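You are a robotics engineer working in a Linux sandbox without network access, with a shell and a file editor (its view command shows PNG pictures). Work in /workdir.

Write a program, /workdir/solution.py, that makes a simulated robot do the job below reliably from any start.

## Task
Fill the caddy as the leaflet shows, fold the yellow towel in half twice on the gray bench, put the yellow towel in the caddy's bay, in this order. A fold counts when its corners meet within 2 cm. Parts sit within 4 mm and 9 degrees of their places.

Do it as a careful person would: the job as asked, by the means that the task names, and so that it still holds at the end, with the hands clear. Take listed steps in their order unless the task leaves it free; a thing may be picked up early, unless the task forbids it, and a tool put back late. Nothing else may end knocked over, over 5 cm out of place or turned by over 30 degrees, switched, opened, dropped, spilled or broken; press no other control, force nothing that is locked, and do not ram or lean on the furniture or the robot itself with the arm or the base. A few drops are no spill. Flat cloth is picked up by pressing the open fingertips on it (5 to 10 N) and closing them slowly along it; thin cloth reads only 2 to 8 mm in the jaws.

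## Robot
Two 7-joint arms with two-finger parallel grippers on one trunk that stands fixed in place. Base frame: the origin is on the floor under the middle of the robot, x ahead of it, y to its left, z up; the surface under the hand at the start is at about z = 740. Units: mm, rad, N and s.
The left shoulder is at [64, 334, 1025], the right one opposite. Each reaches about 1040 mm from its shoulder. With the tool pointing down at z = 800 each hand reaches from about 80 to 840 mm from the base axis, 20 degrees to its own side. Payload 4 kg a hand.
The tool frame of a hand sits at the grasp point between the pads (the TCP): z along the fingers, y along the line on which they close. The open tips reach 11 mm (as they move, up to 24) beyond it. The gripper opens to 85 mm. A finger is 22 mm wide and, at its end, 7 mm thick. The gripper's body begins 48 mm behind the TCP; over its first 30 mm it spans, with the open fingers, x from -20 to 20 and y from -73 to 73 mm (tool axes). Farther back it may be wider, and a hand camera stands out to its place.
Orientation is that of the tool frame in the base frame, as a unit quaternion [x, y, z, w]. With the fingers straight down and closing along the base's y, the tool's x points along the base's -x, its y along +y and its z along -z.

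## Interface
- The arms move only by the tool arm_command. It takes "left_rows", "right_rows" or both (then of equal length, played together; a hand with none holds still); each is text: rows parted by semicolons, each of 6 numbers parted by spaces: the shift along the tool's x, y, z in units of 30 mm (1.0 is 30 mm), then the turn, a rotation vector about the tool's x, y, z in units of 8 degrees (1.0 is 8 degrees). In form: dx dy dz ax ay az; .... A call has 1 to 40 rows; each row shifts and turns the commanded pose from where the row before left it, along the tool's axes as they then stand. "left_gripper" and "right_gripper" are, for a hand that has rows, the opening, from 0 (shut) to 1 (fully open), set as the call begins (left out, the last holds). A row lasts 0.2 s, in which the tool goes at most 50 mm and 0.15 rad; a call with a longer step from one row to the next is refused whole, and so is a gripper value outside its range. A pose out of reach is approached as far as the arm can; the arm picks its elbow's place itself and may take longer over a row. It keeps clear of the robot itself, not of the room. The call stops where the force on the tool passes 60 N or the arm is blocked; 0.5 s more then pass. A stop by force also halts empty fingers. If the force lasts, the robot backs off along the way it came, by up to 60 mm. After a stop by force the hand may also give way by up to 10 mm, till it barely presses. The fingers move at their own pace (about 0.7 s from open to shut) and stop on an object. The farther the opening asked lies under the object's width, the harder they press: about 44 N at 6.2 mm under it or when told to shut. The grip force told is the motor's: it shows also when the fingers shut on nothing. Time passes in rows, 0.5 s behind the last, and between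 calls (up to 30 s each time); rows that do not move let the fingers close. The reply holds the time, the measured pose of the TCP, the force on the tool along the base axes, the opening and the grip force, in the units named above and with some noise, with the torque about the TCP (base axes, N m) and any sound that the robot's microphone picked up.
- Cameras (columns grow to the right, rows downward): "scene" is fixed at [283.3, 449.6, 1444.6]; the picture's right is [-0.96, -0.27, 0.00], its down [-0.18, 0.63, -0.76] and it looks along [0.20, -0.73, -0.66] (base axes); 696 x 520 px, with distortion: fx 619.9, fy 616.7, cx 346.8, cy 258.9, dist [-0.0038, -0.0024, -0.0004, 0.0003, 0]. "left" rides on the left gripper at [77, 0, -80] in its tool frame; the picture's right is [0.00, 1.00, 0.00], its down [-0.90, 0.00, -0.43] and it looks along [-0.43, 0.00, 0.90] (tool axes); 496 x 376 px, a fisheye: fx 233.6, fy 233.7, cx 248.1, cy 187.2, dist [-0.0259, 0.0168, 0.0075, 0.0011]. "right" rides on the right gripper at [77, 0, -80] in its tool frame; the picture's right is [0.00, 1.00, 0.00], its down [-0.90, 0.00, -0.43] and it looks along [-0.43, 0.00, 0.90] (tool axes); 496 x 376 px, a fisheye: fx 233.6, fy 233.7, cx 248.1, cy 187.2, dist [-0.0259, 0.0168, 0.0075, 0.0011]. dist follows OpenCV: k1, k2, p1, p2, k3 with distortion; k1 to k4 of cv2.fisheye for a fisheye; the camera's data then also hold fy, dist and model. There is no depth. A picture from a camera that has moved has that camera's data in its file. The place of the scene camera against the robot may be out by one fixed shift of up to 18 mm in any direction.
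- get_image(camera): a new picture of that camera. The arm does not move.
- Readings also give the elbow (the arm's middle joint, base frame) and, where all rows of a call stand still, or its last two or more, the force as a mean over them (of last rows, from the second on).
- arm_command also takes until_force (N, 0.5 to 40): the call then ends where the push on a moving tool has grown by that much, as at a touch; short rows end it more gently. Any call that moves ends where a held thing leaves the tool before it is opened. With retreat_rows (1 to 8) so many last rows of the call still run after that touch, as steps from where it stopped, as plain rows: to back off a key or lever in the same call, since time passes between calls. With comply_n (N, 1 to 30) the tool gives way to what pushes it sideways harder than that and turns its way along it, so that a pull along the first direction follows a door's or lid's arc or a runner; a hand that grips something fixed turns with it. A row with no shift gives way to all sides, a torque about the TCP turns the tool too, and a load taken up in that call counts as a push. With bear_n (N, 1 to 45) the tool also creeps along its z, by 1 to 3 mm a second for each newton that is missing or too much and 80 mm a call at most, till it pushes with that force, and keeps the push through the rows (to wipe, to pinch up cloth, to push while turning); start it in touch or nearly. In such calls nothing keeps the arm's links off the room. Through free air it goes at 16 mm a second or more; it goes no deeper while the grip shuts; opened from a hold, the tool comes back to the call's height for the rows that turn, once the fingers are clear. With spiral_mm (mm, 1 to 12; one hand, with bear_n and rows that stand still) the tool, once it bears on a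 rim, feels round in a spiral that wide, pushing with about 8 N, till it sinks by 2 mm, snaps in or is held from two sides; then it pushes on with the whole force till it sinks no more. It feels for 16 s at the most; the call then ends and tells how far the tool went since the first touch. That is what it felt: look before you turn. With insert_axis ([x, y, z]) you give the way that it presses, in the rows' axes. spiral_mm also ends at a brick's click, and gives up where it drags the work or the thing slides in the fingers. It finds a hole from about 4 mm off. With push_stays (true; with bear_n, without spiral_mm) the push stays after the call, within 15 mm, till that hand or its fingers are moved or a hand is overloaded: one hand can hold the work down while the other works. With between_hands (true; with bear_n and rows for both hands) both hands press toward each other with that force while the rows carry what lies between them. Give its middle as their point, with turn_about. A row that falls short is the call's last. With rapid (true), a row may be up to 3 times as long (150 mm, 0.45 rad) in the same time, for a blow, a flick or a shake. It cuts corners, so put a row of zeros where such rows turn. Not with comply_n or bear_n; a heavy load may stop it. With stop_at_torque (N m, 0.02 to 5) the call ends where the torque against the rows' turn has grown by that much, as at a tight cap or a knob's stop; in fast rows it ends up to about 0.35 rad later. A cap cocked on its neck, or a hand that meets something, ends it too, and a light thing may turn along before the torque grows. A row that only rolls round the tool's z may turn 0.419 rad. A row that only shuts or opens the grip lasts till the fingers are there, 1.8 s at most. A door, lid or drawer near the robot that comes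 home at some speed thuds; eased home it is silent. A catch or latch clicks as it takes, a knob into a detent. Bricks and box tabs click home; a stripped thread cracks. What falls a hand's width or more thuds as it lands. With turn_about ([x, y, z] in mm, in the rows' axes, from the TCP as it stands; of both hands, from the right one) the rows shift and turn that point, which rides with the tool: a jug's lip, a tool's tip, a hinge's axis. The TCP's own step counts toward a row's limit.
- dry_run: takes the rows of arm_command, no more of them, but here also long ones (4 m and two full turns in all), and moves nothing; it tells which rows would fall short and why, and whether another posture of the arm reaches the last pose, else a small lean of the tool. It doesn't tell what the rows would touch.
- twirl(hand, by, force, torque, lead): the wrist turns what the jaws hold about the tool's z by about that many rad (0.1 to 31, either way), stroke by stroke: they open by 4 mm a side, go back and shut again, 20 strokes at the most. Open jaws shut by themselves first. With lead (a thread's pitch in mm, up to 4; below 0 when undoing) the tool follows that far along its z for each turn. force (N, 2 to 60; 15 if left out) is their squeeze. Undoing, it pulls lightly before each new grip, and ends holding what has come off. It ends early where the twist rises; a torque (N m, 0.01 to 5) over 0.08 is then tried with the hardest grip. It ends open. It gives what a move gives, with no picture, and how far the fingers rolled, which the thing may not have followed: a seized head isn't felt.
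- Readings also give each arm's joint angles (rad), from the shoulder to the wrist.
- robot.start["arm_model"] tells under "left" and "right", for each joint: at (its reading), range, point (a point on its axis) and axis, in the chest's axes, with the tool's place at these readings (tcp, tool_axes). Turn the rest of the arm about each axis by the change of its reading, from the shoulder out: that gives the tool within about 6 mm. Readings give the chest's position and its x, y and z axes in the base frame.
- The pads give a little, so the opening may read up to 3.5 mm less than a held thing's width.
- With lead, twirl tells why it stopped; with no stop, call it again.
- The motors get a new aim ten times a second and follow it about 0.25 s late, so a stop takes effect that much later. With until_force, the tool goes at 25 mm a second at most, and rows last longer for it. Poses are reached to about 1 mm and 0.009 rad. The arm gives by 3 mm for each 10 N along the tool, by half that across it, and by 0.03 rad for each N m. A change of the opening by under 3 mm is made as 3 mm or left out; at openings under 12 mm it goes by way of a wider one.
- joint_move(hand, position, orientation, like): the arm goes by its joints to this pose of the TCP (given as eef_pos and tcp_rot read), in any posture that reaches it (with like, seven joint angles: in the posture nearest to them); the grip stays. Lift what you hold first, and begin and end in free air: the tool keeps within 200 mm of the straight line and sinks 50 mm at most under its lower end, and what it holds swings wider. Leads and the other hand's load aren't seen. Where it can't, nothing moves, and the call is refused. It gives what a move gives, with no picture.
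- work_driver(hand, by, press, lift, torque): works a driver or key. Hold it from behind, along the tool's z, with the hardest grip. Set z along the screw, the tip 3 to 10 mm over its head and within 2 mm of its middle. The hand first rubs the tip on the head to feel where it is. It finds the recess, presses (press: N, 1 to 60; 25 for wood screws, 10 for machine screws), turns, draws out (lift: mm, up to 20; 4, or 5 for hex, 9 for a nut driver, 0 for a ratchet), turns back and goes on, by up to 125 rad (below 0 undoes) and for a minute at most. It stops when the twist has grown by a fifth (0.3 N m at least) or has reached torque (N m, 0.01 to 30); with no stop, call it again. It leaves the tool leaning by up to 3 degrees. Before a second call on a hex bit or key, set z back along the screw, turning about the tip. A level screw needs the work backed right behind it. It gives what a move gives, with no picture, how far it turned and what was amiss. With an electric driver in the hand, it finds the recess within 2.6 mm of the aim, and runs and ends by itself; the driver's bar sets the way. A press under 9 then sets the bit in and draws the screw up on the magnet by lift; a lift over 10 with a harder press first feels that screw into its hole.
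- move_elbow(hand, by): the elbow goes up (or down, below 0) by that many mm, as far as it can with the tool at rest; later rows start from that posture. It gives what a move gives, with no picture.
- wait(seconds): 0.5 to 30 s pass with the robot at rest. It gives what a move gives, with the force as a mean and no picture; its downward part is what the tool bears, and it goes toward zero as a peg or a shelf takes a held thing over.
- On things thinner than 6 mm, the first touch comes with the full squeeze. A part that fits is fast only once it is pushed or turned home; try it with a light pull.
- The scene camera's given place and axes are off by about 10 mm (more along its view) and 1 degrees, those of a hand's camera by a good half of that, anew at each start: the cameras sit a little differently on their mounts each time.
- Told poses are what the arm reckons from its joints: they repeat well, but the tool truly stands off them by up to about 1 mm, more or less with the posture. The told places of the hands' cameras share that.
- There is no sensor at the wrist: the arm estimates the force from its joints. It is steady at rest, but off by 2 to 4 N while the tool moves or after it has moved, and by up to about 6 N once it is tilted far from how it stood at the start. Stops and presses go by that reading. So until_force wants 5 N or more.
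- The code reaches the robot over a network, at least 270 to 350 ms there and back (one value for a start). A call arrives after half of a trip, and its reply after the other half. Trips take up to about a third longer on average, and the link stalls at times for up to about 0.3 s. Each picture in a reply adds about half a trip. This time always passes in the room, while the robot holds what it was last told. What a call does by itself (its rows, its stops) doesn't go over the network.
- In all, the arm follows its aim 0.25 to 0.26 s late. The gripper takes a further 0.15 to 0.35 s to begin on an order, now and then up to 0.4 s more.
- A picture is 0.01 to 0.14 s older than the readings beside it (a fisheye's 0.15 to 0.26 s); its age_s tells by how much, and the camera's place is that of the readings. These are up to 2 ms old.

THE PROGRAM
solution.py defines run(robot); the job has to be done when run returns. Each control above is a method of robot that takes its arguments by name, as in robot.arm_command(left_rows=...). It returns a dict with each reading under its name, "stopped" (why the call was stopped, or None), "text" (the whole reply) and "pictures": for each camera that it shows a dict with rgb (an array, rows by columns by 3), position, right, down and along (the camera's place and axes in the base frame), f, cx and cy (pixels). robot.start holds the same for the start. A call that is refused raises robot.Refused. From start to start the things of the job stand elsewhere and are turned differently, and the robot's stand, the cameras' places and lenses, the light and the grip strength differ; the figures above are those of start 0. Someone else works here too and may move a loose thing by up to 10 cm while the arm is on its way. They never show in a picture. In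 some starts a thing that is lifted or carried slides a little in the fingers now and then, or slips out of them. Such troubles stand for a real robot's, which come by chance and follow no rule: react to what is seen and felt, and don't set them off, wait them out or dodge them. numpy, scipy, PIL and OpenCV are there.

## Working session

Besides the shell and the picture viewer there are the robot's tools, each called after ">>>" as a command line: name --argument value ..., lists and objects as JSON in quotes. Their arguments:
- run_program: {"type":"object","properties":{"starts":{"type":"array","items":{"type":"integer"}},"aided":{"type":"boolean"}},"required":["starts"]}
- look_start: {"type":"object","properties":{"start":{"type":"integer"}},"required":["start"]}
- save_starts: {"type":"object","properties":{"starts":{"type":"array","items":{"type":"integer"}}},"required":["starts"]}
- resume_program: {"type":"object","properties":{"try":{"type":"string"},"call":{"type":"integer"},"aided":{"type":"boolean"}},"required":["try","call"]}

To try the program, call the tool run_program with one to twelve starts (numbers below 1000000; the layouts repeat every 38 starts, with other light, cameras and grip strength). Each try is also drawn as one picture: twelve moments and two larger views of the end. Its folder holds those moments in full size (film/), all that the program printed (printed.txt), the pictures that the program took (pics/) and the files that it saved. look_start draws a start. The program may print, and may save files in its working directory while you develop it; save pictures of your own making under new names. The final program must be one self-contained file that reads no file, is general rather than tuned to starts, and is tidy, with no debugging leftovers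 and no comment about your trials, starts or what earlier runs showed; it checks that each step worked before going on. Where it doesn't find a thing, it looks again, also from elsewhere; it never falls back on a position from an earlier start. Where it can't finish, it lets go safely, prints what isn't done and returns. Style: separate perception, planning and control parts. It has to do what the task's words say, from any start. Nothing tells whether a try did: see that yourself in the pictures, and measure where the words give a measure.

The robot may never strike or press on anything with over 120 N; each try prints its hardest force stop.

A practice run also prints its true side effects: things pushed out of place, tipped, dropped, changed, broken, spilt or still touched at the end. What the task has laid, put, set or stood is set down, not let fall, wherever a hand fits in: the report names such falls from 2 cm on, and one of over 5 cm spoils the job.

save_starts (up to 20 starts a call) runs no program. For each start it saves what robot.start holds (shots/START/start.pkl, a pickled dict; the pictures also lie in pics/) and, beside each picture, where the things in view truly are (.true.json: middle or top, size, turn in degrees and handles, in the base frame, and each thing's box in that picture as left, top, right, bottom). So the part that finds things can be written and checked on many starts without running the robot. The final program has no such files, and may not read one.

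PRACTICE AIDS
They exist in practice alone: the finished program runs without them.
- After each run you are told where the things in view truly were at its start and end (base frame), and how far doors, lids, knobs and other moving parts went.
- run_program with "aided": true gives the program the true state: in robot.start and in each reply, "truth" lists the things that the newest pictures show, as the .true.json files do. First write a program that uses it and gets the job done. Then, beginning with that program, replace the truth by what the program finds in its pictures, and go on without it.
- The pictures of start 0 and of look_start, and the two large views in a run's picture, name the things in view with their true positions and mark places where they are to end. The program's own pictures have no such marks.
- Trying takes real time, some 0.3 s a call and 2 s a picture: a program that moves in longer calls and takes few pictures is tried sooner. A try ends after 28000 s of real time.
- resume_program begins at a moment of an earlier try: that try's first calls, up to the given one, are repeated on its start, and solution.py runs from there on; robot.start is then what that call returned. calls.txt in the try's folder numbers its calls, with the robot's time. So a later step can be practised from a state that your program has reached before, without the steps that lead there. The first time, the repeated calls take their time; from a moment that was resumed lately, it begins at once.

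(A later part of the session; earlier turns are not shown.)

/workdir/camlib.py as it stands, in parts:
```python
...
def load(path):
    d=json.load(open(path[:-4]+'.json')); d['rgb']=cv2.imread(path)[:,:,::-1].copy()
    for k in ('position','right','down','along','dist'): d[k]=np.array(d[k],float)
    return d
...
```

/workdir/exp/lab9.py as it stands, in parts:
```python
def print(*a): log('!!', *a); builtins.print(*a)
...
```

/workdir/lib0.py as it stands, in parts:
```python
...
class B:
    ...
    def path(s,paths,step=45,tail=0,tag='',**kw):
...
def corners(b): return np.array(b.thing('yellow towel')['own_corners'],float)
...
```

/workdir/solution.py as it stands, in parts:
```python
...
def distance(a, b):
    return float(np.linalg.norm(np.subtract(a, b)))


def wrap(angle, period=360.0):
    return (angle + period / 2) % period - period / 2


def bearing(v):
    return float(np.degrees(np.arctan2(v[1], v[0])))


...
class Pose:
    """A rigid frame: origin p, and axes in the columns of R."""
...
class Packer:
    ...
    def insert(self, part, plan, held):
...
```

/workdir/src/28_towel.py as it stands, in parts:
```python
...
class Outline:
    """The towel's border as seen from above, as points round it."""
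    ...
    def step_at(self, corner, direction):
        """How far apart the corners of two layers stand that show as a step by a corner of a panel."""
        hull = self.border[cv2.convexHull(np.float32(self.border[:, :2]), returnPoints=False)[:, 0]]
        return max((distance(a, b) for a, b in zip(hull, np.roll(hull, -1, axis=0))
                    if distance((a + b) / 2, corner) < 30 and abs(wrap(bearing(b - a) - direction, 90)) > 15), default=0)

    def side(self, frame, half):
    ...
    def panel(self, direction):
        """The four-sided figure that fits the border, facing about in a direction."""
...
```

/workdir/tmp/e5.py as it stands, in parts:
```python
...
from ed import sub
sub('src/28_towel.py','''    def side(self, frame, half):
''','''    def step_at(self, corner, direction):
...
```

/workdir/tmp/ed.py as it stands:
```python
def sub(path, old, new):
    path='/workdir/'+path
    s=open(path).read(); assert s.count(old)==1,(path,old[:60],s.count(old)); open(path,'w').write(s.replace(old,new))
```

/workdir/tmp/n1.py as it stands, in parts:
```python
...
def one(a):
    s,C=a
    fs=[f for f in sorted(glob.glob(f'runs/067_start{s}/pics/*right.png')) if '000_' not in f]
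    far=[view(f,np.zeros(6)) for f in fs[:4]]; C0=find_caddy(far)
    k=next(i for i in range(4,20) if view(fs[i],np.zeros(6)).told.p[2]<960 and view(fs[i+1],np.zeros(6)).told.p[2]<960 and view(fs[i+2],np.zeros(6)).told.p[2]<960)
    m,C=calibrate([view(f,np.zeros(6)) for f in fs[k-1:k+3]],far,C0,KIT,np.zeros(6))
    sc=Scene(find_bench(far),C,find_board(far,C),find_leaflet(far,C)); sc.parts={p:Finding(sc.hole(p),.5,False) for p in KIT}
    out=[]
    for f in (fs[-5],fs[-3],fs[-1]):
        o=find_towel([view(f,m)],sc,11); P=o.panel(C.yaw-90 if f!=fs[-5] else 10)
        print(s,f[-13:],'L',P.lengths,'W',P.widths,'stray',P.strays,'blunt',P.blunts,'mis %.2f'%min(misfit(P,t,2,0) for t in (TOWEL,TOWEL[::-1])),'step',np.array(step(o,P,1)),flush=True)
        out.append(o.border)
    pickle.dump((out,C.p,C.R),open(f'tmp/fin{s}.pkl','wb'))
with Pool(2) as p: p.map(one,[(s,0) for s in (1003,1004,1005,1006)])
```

```bash
cd /workdir; sed -n '/^def tip_pinch/,/^def /p;/^def caddy_gaps/,/^def /p;/^class Hold/,/^def /p' src/36_cloth.py; tail -5 runs/065_start8/log.txt | cut -c1-120; grep -hE "^(>|!!)" runs/065_start8/log.txt | cut -c1-60 | tail -12; grep -l -i "fetch" runs/*/log.txt | tail; python3 tmp/uv.py 2>/dev/null; python3 - <<'E'
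import cv2,numpy as np,glob
fs=sorted(glob.glob('runs/067_start1004/pics/*.png')); fs=[f for f in fs if int(f.split('/')[-1][:3])>240]
ims=[]
for f in fs:
    im=cv2.resize(cv2.imread(f),(150,114),interpolation=cv2.INTER_AREA); cv2.putText(im,f.split('/')[-1][:5],(2,12),0,0.4,(255,255,0),1); ims.append(im)
ims+= [ims[0]*0]*(-len(ims)%10)
cv2.imwrite('tmp/m.png',np.vstack([np.hstack(ims[i:i+10]) for i in range(0,len(ims),10)]))
E
```

```text
class Hold:
    """How a hand stands to a station: how far to its left, with its camera on which side, and leaning toward that."""
    aside: float = 0.0
    facing: float = 0.0
    splay: float = 0.0

    def pose(self, reach, station, opening=0.0, slack=0.14, evenness=0.7):
        R = rot_z(station.direction) @ rot_y(-station.lean) @ hand_down(self.facing, self.splay)
        point = station.point + rot_z(station.direction) @ rot_x(station.bank) @ vec(0, self.aside, 0)
        return leaned(reach, point, R, fingertip_reach(opening) * UP, slack, evenness)

    def pressing(self, reach, station, opening):
        """The pose in which both open fingertips are about to bear on the cloth."""
        return self.pose(reach, station.moved(up=8), opening, 0.05, 5)


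def leaned(reach, point, R, offset, slack=0.14, evenness=0.7):
def tip_pinch(outline, tip, inset, facing):
    """The station and hold that pinch a tip of the cloth, with the camera about on the side `facing`."""
    inward = outline.inward(tip)
    return Station(tip + inset * heading(inward), inward), Hold(facing=90 if wrap(facing - inward) > 0 else -90)


def pair_pinch(left, right):
def caddy_gaps(points, caddy):
    """How far points lie outside the caddy; below 0 inside it."""
    local = np.abs(caddy.local(points)[:, :2]) - CADDY_HALF
    return np.where(local.max(axis=1) > 0, np.linalg.norm(np.maximum(local, 0), axis=1), local.max(axis=1))


def lies_in_bay(outline, caddy):
  #205 arm_c t532.1 r1724 l[ 514.9  427.9 1015.2] F[-0.2 -1.5  0.2] w16.3/0 q[ 0.1  1.5 -0.   1.3 -0.8]  
  #206 arm_c t535.0 r1726 r[578.6  -3.6 977.5] F[ 0.   0.  -1.6] w85.1/0 q[-0.4  1.1  0.1  1.3  0.8] {'right_gripper': 1
#207 img right
!!   panel#207 f1 m0.97 [593,52] 28 L [299.6 296.4] W [157.  155.8] stray [3,9,8,2] blunt [1,5,12,2] C [[-152,75,1],[144
!! FAILED 
!!   tip [27,-40,-346] true [30,-41,-352]
!!   caught r w1.5 L348 corner0 [6,0,7] z [1044,1167,1393,11
!!   look#160 area 0.39 cut 52 flaws [137,113] C [[291,-2,8]
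!!   pinch r w2.1 at[117,214] corner 9
!!   panel#174 f0 m1.56 [569,106] -6 L [301.4 318.1] W [278.
!! STEP lay_anew #174 t447.7
!!   pinch l w2.5 at[81,317] corner 25 r w2.5 at[41,60] corn
!!   panel#191 f0 m0.74 [576,86] -2 L [279.6 282.6] W [293.7
!! STEP fold_sheet #191 t492.4
!!   pinch l w2.5 at[203,291] corner 81 r w2.5 at[195,23] co
!!   panel#207 f1 m0.97 [593,52] 28 L [299.6 296.4] W [157. 
!! FAILED 
runs/056_start48/log.txt
runs/056_start51/log.txt
runs/057_start41/log.txt
runs/057_start48/log.txt
runs/057_start51/log.txt
runs/057_start59/log.txt
runs/061_start43/log.txt
runs/063_start64/log.txt
runs/063_start85/log.txt
runs/063_start97/log.txt
```

View /workdir/tmp/m.png

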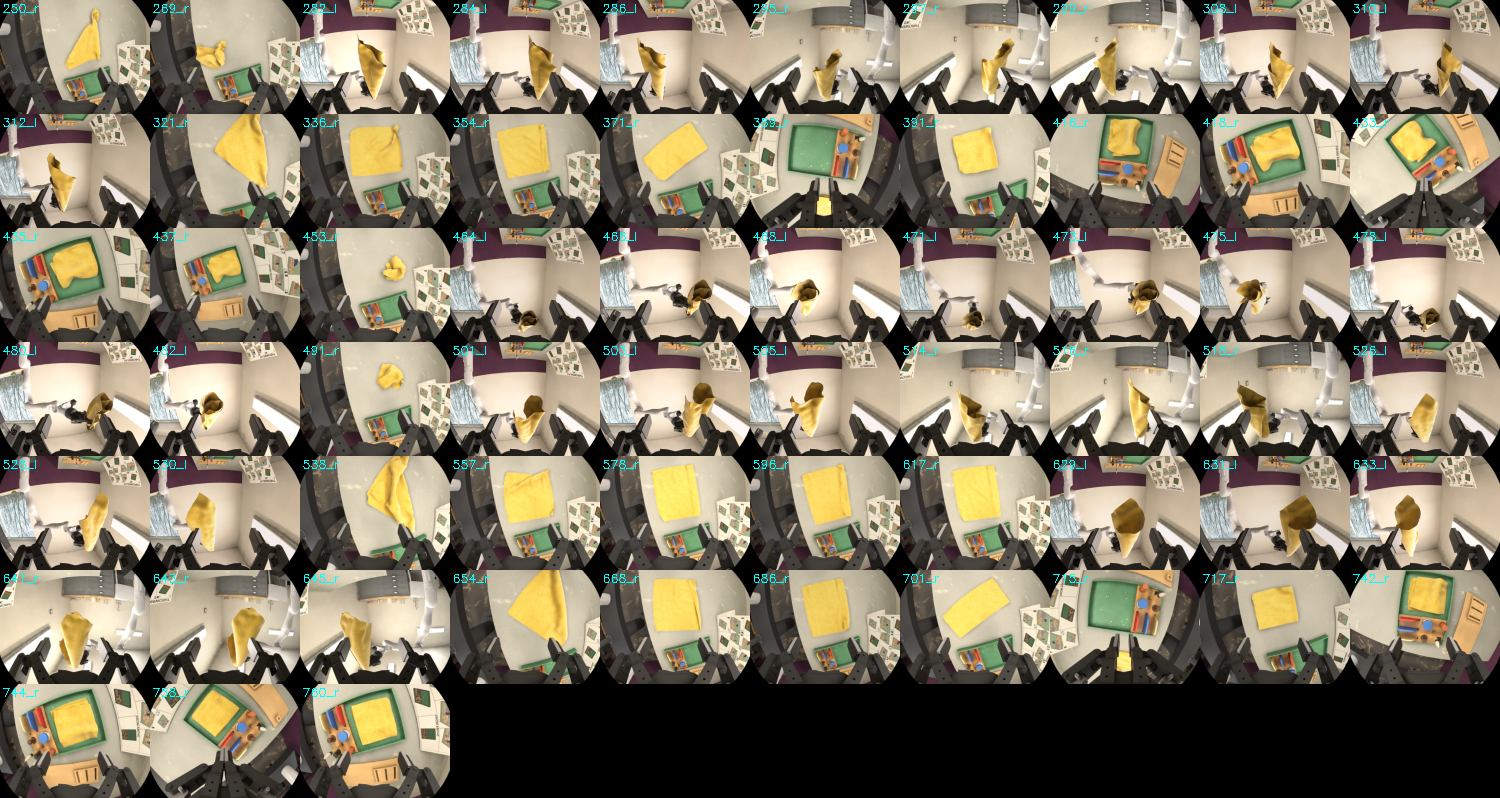

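```bash
cd /workdir; python3 - <<'E'
import sys; sys.path.insert(0,'/workdir/tmp')
from ed import sub
sub('src/28_towel.py','''        return max((distance(a, b) for a, b in zip(hull, np.roll(hull, -1, axis=0))
                    if distance((a + b) / 2, corner) < 30 and abs(wrap(bearing(b - a) - direction, 90)) > 15), default=0)
''','''        slanting = [(a, b) for a, b in zip(hull, np.roll(hull, -1, axis=0))
                    if abs(wrap(bearing(b - a) - direction, 90)) > 15]
        return max((distance(a, b) for a, b in slanting if distance((a + b) / 2, corner) < 30), default=0.0)
''')
from dev import *
for s in (1003,1004,1005,1006):
    B,p,R=pickle.load(open(f'tmp/fin{s}.pkl','rb')); o=Outline(B[-1],B[-1][:0]); P=o.panel(Pose(p,R).yaw-90); print(s,o.step_at(P.corners[1],P.direction))
E
./build.sh; python3 tmp/names.py x; cp solution.py tmp/final.py
T=$(date -d '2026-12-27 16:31:00 UTC' +%s 2>/dev/null); cat >> solution.py <<E


import time as _time
_whole_job = run


class _TimeUp(BaseException):
    pass


class _Timed:
    """Practice only: ends a try that would outlast the working session."""

    def __init__(self, robot):
        self._robot, self.start, self.Refused = robot, robot.start, robot.Refused

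    def __getattr__(self, name):
        if $T < _time.time() < $T + 600:
            raise _TimeUp()
        return getattr(self._robot, name)


def run(robot):
    try:
        _whole_job(_Timed(robot))
    except _TimeUp:
        print("Not done: stopped by the practice cutoff.")
E
python3 -m py_compile solution.py; grep -n "robot\b" src/40_arm.py | head; echo $(( (T - $(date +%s)) / 60 )) min to cutoff
```

```text
1003 21.558367045966985
1004 8.115439120355774
1005 4.7544424587388106
1006 9.189516194068462
2986 solution.py
long lines []
14:        start = rig.robot.start
46:        picture = self.rig.robot.get_image(camera=self.side)["pictures"][self.side]
81:            self.rig.note(self.rig.robot.move_elbow(hand=self.side, by=float(min(sag, 400))))
104:            self.rig.note(self.rig.robot.joint_move(
107:        except self.rig.robot.Refused as refusal:
117:    """The link to the robot: turns paths into rows and keeps the newest reading."""
119:    def __init__(self, robot):
120:        self.robot, self.reading = robot, robot.start
143:            self.note(self.robot.arm_command(**options))
98 min to cutoff
```

>>> run_program --starts '[1007,1008,1009,1010,1011,1012,1013]'

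```text
start 1007: the program ran to its end; ended at 1343 s after 576 calls; force stops 0; side effects: none; picture: runs/068_start1007/film.png
truly, at the start (base frame, mm): green caddy middle [445.0, -270.0, 755.0], turned -83.0 degrees; bamboo rib middle [555.0, -575.0, 776.0], turned -87.0 degrees; blue rib middle [598.0, -573.0, 776.0], turned -87.0 degrees; red rib middle [512.0, -577.0, 776.0], turned -87.0 degrees; slip jar middle [366.0, -754.0, 765.0], turned -57.0 degrees; texture roller middle [528.0, -452.0, 750.0], turned 1.0 degrees; round stamp middle [259.0, -448.0, 766.0], turned -37.0 degrees; square stamp middle [387.0, -654.0, 775.0], turned 152.0 degrees; slip brush middle [320.0, -546.0, 819.0], turned -87.0 degrees; yellow towel middle [535.0, -9.0, 761.0], its own corners [[485.0, -16.0, 741.0], [483.0, 70.0, 762.0], [590.0, 5.0, 741.0], [545.0, -100.0, 749.0]], 23% lying open; gray bench top [635.0, -270.0, 740.0], turned -90.0 degrees; caddy's bay top [499.0, -263.0, 746.0], turned -83.0 degrees; drying board middle [457.0, -579.0, 754.0], turned -87.0 degrees
truly, at the end (base frame, mm): green caddy middle [445.0, -270.0, 755.0], turned -82.0 degrees; bamboo rib middle [305.0, -236.0, 773.0], turned -83.0 degrees; blue rib middle [344.0, -231.0, 773.0], turned -82.0 degrees; red rib middle [383.0, -226.0, 773.0], turned -82.0 degrees; slip jar middle [383.0, -298.0, 771.0], turned -14.0 degrees; texture roller middle [396.0, -360.0, 779.0], turned -168.0 degrees; round stamp middle [320.0, -303.0, 772.0], turned -64.0 degrees; square stamp middle [327.0, -366.0, 772.0], turned -171.0 degrees; slip brush middle [356.0, -336.0, 816.0], turned -53.0 degrees; yellow towel middle [504.0, -251.0, 751.0], its own corners [[574.0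, -174.0, 752.0], [566.0, -169.0, 749.0], [569.0, -171.0, 749.0], [568.0, -175.0, 747.0]], 26% lying open; gray bench top [635.0, -270.0, 740.0], turned -90.0 degrees; caddy's bay top [499.0, -263.0, 746.0], turned -82.0 degrees; drying board middle [456.0, -579.0, 754.0], turned -88.0 degrees
Done: the caddy is filled and the folded towel lies in its bay.

start 1008: the program ran to its end; ended at 2268 s after 957 calls; force stops 0; side effects: tk towel is still touched; picture: runs/068_start1008/film.png
truly, at the start (base frame, mm): green caddy middle [454.0, -316.0, 755.0], turned -78.0 degrees; bamboo rib middle [493.0, -580.0, 776.0], turned -90.0 degrees; blue rib middle [536.0, -580.0, 776.0], turned -90.0 degrees; red rib middle [450.0, -580.0, 776.0], turned -90.0 degrees; slip jar middle [343.0, -708.0, 765.0], turned -147.0 degrees; texture roller middle [453.0, -701.0, 750.0], turned 0.0 degrees; round stamp middle [603.0, -609.0, 766.0], turned 127.0 degrees; square stamp middle [457.0, -757.0, 766.0], turned 46.0 degrees; slip brush middle [260.0, -540.0, 819.0], turned -90.0 degrees; yellow towel middle [486.0, -85.0, 759.0], its own corners [[446.0, -88.0, 741.0], [412.0, -11.0, 768.0], [545.0, -76.0, 741.0], [538.0, -183.0, 741.0]], 22% lying open; gray bench top [585.0, -270.0, 740.0], turned -90.0 degrees; caddy's bay top [507.0, -304.0, 746.0], turned -78.0 degrees; drying board middle [395.0, -580.0, 754.0], turned -90.0 degrees
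truly, at the end (base frame, mm): green caddy middle [454.0, -316.0, 755.0], turned -78.0 degrees; bamboo rib middle [311.0, -294.0, 773.0], turned -78.0 degrees; blue rib middle [350.0, -285.0, 773.0], turned -78.0 degrees; red rib middle [389.0, -277.0, 773.0], turned -78.0 degrees; slip jar middle [394.0, -349.0, 771.0], turned -89.0 degrees; texture roller middle [412.0, -409.0, 779.0], turned -20.0 degrees; round stamp middle [331.0, -359.0, 772.0], turned 159.0 degrees; square stamp middle [345.0, -421.0, 772.0], turned 103.0 degrees; slip brush middle [371.0, -387.0, 816.0], turned -48.0 degrees; yellow towel middle [520.0, 128.0, 746.0], its own corners [[570.0, 304.0, 766.0], [390.0, 141.0, 751.0], [589.0, -63.0, 757.0], [427.0, 132.0, 741.0]], 50% lying open; gray bench top [585.0, -270.0, 740.0], turned -90.0 degrees; caddy's bay top [507.0, -304.0, 746.0], turned -78.0 degrees
slip jar: it is not where it was
towel: the hands did not get it to its place: stopped in row 9 (left hand): the held thing left the tool; the commanded pose is now the measured one
towel: its lowest corner could not be caught
Not done: stopped by the practice cutoff.

start 1009: the program ran to its end; ended at 922 s after 424 calls; force stops 0; side effects: none; picture: runs/068_start1009/film.png
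truly, at the start (base frame, mm): green caddy middle [605.0, -115.0, 755.0], turned -77.0 degrees; bamboo rib middle [693.0, -430.0, 776.0], turned -90.0 degrees; blue rib middle [736.0, -430.0, 776.0], turned -90.0 degrees; red rib middle [650.0, -430.0, 776.0], turned -90.0 degrees; slip jar middle [862.0, -429.0, 765.0], turned 119.0 degrees; texture roller middle [502.0, -296.0, 773.0], turned -137.0 degrees; round stamp middle [661.0, -352.0, 775.0], turned 56.0 degrees; square stamp middle [520.0, -491.0, 775.0], turned -45.0 degrees; slip brush middle [460.0, -390.0, 819.0], turned -90.0 degrees; yellow towel middle [662.0, 122.0, 759.0], its own corners [[611.0, 113.0, 741.0], [595.0, 196.0, 766.0], [720.0, 105.0, 741.0], [671.0, 22.0, 741.0]], 22% lying open; gray bench top [785.0, -120.0, 740.0], turned -90.0 degrees; caddy's bay top [659.0, -102.0, 746.0], turned -77.0 degrees; drying board middle [595.0, -430.0, 754.0], turned -90.0 degrees
truly, at the end (base frame, mm): green caddy middle [605.0, -114.0, 755.0], turned -77.0 degrees; bamboo rib middle [462.0, -94.0, 773.0], turned -78.0 degrees; blue rib middle [502.0, -84.0, 773.0], turned -77.0 degrees; red rib middle [540.0, -76.0, 773.0], turned -77.0 degrees; slip jar middle [547.0, -150.0, 771.0], turned 70.0 degrees; texture roller middle [565.0, -208.0, 779.0], turned -122.0 degrees; round stamp middle [483.0, -159.0, 772.0], turned 98.0 degrees; square stamp middle [498.0, -221.0, 772.0], turned 12.0 degrees; slip brush middle [523.0, -187.0, 816.0], turned -63.0 degrees; yellow towel middle [663.0, -103.0, 750.0], its own corners [[728.0, -29.0, 754.0], [727.0, -22.0, 747.0], [727.0, -22.0, 749.0], [726.0, -25.0, 753.0]], 26% lying open; gray bench top [785.0, -120.0, 740.0], turned -90.0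 degrees; caddy's bay top [659.0, -102.0, 746.0], turned -77.0 degrees; drying board middle [595.0, -430.0, 754.0], turned -90.0 degrees
Done: the caddy is filled and the folded towel lies in its bay.

start 1010: the program ran to its end; ended at 2237 s after 933 calls; force stops 0; side effects: none; picture: runs/068_start1010/film.png
truly, at the start (base frame, mm): green caddy middle [501.0, -236.0, 755.0], turned -86.0 degrees; bamboo rib middle [604.0, -533.0, 776.0], turned -89.0 degrees; blue rib middle [647.0, -532.0, 776.0], turned -89.0 degrees; red rib middle [561.0, -534.0, 776.0], turned -89.0 degrees; slip jar middle [416.0, -712.0, 765.0], turned -92.0 degrees; texture roller middle [519.0, -416.0, 750.0], turned 1.0 degrees; round stamp middle [391.0, -414.0, 766.0], turned 142.0 degrees; square stamp middle [361.0, -701.0, 766.0], turned -47.0 degrees; slip brush middle [370.0, -497.0, 819.0], turned -89.0 degrees; yellow towel middle [578.0, -60.0, 757.0], its own corners [[536.0, -99.0, 741.0], [476.0, -28.0, 760.0], [631.0, -64.0, 758.0], [686.0, -94.0, 742.0]], 23% lying open; gray bench top [685.0, -220.0, 740.0], turned -90.0 degrees; caddy's bay top [556.0, -232.0, 746.0], turned -86.0 degrees; drying board middle [506.0, -535.0, 754.0], turned -89.0 degrees
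truly, at the end (base frame, mm): green caddy middle [501.0, -235.0, 755.0], turned -86.0 degrees; bamboo rib middle [363.0, -195.0, 773.0], turned -85.0 degrees; blue rib middle [403.0, -192.0, 773.0], turned -85.0 degrees; red rib middle [443.0, -189.0, 773.0], turned -86.0 degrees; slip jar middle [438.0, -261.0, 771.0], turned -6.0 degrees; texture roller middle [449.0, -323.0, 779.0], turned 129.0 degrees; round stamp middle [375.0, -262.0, 772.0], turned -165.0 degrees; square stamp middle [378.0, -326.0, 772.0], turned 5.0 degrees; slip brush middle [409.0, -295.0, 816.0], turned -56.0 degrees; yellow towel middle [477.0, 95.0, 744.0], its own corners [[342.0, 129.0, 744.0], [608.0, 208.0, 753.0], [624.0, -42.0, 757.0], [356.0, -36.0, 741.0]], 78% lying open; gray bench top [685.0, -220.0, 740.0], turned -90.0 degrees; caddy's bay top [556.0, -231.0, 746.0], turned -86.0 degrees; throwing kit leaflet middle [850.0, -215.0, 873.0], turned -108.0 degrees
Not done: stopped by the practice cutoff.

start 1011: the program ran to its end; ended at 1228 s after 521 calls; force stops 0; side effects: none; picture: runs/068_start1011/film.png
truly, at the start (base frame, mm): green caddy middle [516.0, -298.0, 755.0], turned -88.0 degrees; bamboo rib middle [606.0, -542.0, 776.0], turned -89.0 degrees; blue rib middle [649.0, -541.0, 776.0], turned -89.0 degrees; red rib middle [563.0, -542.0, 776.0], turned -89.0 degrees; slip jar middle [310.0, -384.0, 765.0], turned -144.0 degrees; texture roller middle [307.0, -532.0, 773.0], turned 159.0 degrees; round stamp middle [303.0, -477.0, 766.0], turned 75.0 degrees; square stamp middle [343.0, -664.0, 766.0], turned -96.0 degrees; slip brush middle [373.0, -505.0, 819.0], turned -89.0 degrees; yellow towel middle [581.0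, -59.0, 762.0], its own corners [[559.0, -55.0, 750.0], [534.0, 14.0, 755.0], [623.0, -49.0, 787.0], [592.0, -152.0, 741.0]], 19% lying open; gray bench top [685.0, -220.0, 740.0], turned -90.0 degrees; caddy's bay top [571.0, -296.0, 746.0], turned -88.0 degrees; drying board middle [508.0, -543.0, 754.0], turned -89.0 degrees; throwing kit leaflet middle [856.0, -241.0, 873.0], turned -92.0 degrees
truly, at the end (base frame, mm): green caddy middle [516.0, -298.0, 755.0], turned -88.0 degrees; bamboo rib middle [380.0, -251.0, 773.0], turned -88.0 degrees; blue rib middle [419.0, -251.0, 773.0], turned -88.0 degrees; red rib middle [458.0, -249.0, 773.0], turned -88.0 degrees; slip jar middle [452.0, -322.0, 771.0], turned 148.0 degrees; texture roller middle [459.0, -382.0, 779.0], turned 167.0 degrees; round stamp middle [388.0, -319.0, 772.0], turned 140.0 degrees; square stamp middle [391.0, -382.0, 772.0], turned -88.0 degrees; slip brush middle [421.0, -354.0, 816.0], turned -57.0 degrees; yellow towel middle [572.0, -292.0, 750.0], its own corners [[645.0, -222.0, 748.0], [646.0, -221.0, 755.0], [649.0, -232.0, 756.0], [641.0, -224.0, 747.0]], 25% lying open; gray bench top [685.0, -220.0, 740.0], turned -90.0 degrees; caddy's bay top [571.0, -295.0, 746.0], turned -88.0 degrees; drying board middle [506.0, -543.0, 754.0], turned -89.0 degrees
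slip brush: it is not where it was
Done: the caddy is filled and the folded towel lies in its bay.

start 1012: the program ran to its end; ended at 2128 s after 915 calls; force stops 1, the hardest at 60 N; side effects: tk towel is still touched; picture: runs/068_start1012/film.png
truly, at the start (base frame, mm): green caddy middle [480.0, -237.0, 755.0], turned -92.0 degrees; bamboo rib middle [593.0, -530.0, 776.0], turned -90.0 degrees; blue rib middle [636.0, -530.0, 776.0], turned -90.0 degrees; red rib middle [550.0, -530.0, 776.0], turned -90.0 degrees; slip jar middle [468.0, -710.0, 765.0], turned 25.0 degrees; texture roller middle [442.0, -532.0, 782.0], turned -46.0 degrees; round stamp middle [332.0, -384.0, 766.0], turned 24.0 degrees; square stamp middle [397.0, -483.0, 775.0], turned 118.0 degrees; slip brush middle [360.0, -490.0, 819.0], turned -90.0 degrees; yellow towel middle [513.0, -53.0, 759.0], its own corners [[474.0, -52.0, 744.0], [434.0, 19.0, 765.0], [577.0, -49.0, 741.0], [583.0, -140.0, 777.0]], 27% lying open; gray bench top [685.0, -220.0, 740.0], turned -90.0 degrees; caddy's bay top [535.0, -238.0, 746.0], turned -92.0 degrees; drying board middle [495.0, -530.0, 754.0], turned -90.0 degrees
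truly, at the end (base frame, mm): green caddy middle [481.0, -242.0, 755.0], turned -92.0 degrees; bamboo rib middle [348.0, -186.0, 773.0], turned -92.0 degrees; blue rib middle [389.0, -187.0, 773.0], turned -92.0 degrees; red rib middle [428.0, -189.0, 773.0], turned -92.0 degrees; slip jar middle [416.0, -261.0, 771.0], turned 96.0 degrees; texture roller middle [419.0, -323.0, 779.0], turned -23.0 degrees; round stamp middle [352.0, -254.0, 772.0], turned 101.0 degrees; square stamp middle [350.0, -317.0, 772.0], turned 88.0 degrees; slip brush middle [384.0, -291.0, 816.0], turned -48.0 degrees; yellow towel middle [533.0, 76.0, 1333.0], its own corners [[502.0, 113.0, 1346.0], [497.0, 98.0, 1332.0], [461.0, 91.0, 1339.0], [514.0, 96.0, 1317.0]], 10% lying open; gray bench top [685.0, -220.0, 740.0], turned -90.0 degrees; caddy's bay top [536.0, -244.0, 746.0], turned -92.0 degrees
towel: no two opposite corners were found
towel: its lowest corner could not be caught
Not done: stopped by the practice cutoff.

start 1013: the program ran to its end; ended at 794 s after 352 calls; force stops 1, the hardest at 60 N; side effects: none; picture: runs/068_start1013/film.png
truly, at the start (base frame, mm): green caddy middle [506.0, -218.0, 755.0], turned -87.0 degrees; bamboo rib middle [543.0, -480.0, 776.0], turned -90.0 degrees; blue rib middle [586.0, -480.0, 776.0], turned -90.0 degrees; red rib middle [500.0, -480.0, 776.0], turned -90.0 degrees; slip jar middle [483.0, -612.0, 758.0], turned -176.0 degrees; texture roller middle [289.0, -336.0, 773.0], turned 105.0 degrees; round stamp middle [393.0, -615.0, 766.0], turned -138.0 degrees; square stamp middle [299.0, -402.0, 775.0], turned 167.0 degrees; slip brush middle [310.0, -440.0, 819.0], turned -90.0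 degrees; yellow towel middle [466.0, 47.0, 761.0], its own corners [[426.0, 41.0, 741.0], [395.0, 117.0, 764.0], [517.0, 59.0, 741.0], [467.0, -36.0, 741.0]], 24% lying open; gray bench top [635.0, -170.0, 740.0], turned -90.0 degrees; caddy's bay top [561.0, -215.0, 746.0], turned -87.0 degrees; drying board middle [445.0, -480.0, 754.0], turned -90.0 degrees
truly, at the end (base frame, mm): green caddy middle [506.0, -219.0, 755.0], turned -87.0 degrees; bamboo rib middle [369.0, -175.0, 773.0], turned -87.0 degrees; blue rib middle [409.0, -173.0, 773.0], turned -87.0 degrees; red rib middle [448.0, -170.0, 773.0], turned -87.0 degrees; slip jar middle [443.0, -244.0, 771.0], turned -58.0 degrees; texture roller middle [450.0, -305.0, 779.0], turned 135.0 degrees; round stamp middle [379.0, -243.0, 772.0], turned -62.0 degrees; square stamp middle [382.0, -306.0, 772.0], turned 93.0 degrees; slip brush middle [414.0, -277.0, 816.0], turned -57.0 degrees; yellow towel middle [560.0, -209.0, 750.0], its own corners [[631.0, -139.0, 752.0], [629.0, -137.0, 747.0], [628.0, -132.0, 748.0], [627.0, -133.0, 749.0]], 26% lying open; gray bench top [635.0, -170.0, 740.0], turned -90.0 degrees; caddy's bay top [561.0, -216.0, 746.0], turned -87.0 degrees; drying board middle [445.0, -480.0, 754.0], turned -90.0 degrees
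Done: the caddy is filled and the folded towel lies in its bay.
```

```bash
cd /workdir && cp tmp/final.py solution.py && python3 -m py_compile solution.py && tail -5 solution.py && grep -n "time\.\|open(" solution.py | head
```

```text
                arm.move(arm.pose.at_height(BENCH_Z), until_force=8)
                arm.set_opening(min(arm.width + 16, FULL_OPENING))
            rise_and_park(arm)
        except (Trouble, rig.robot.Refused) as trouble:
            print(f"The {arm.side} arm is not parked: {trouble}.")
```

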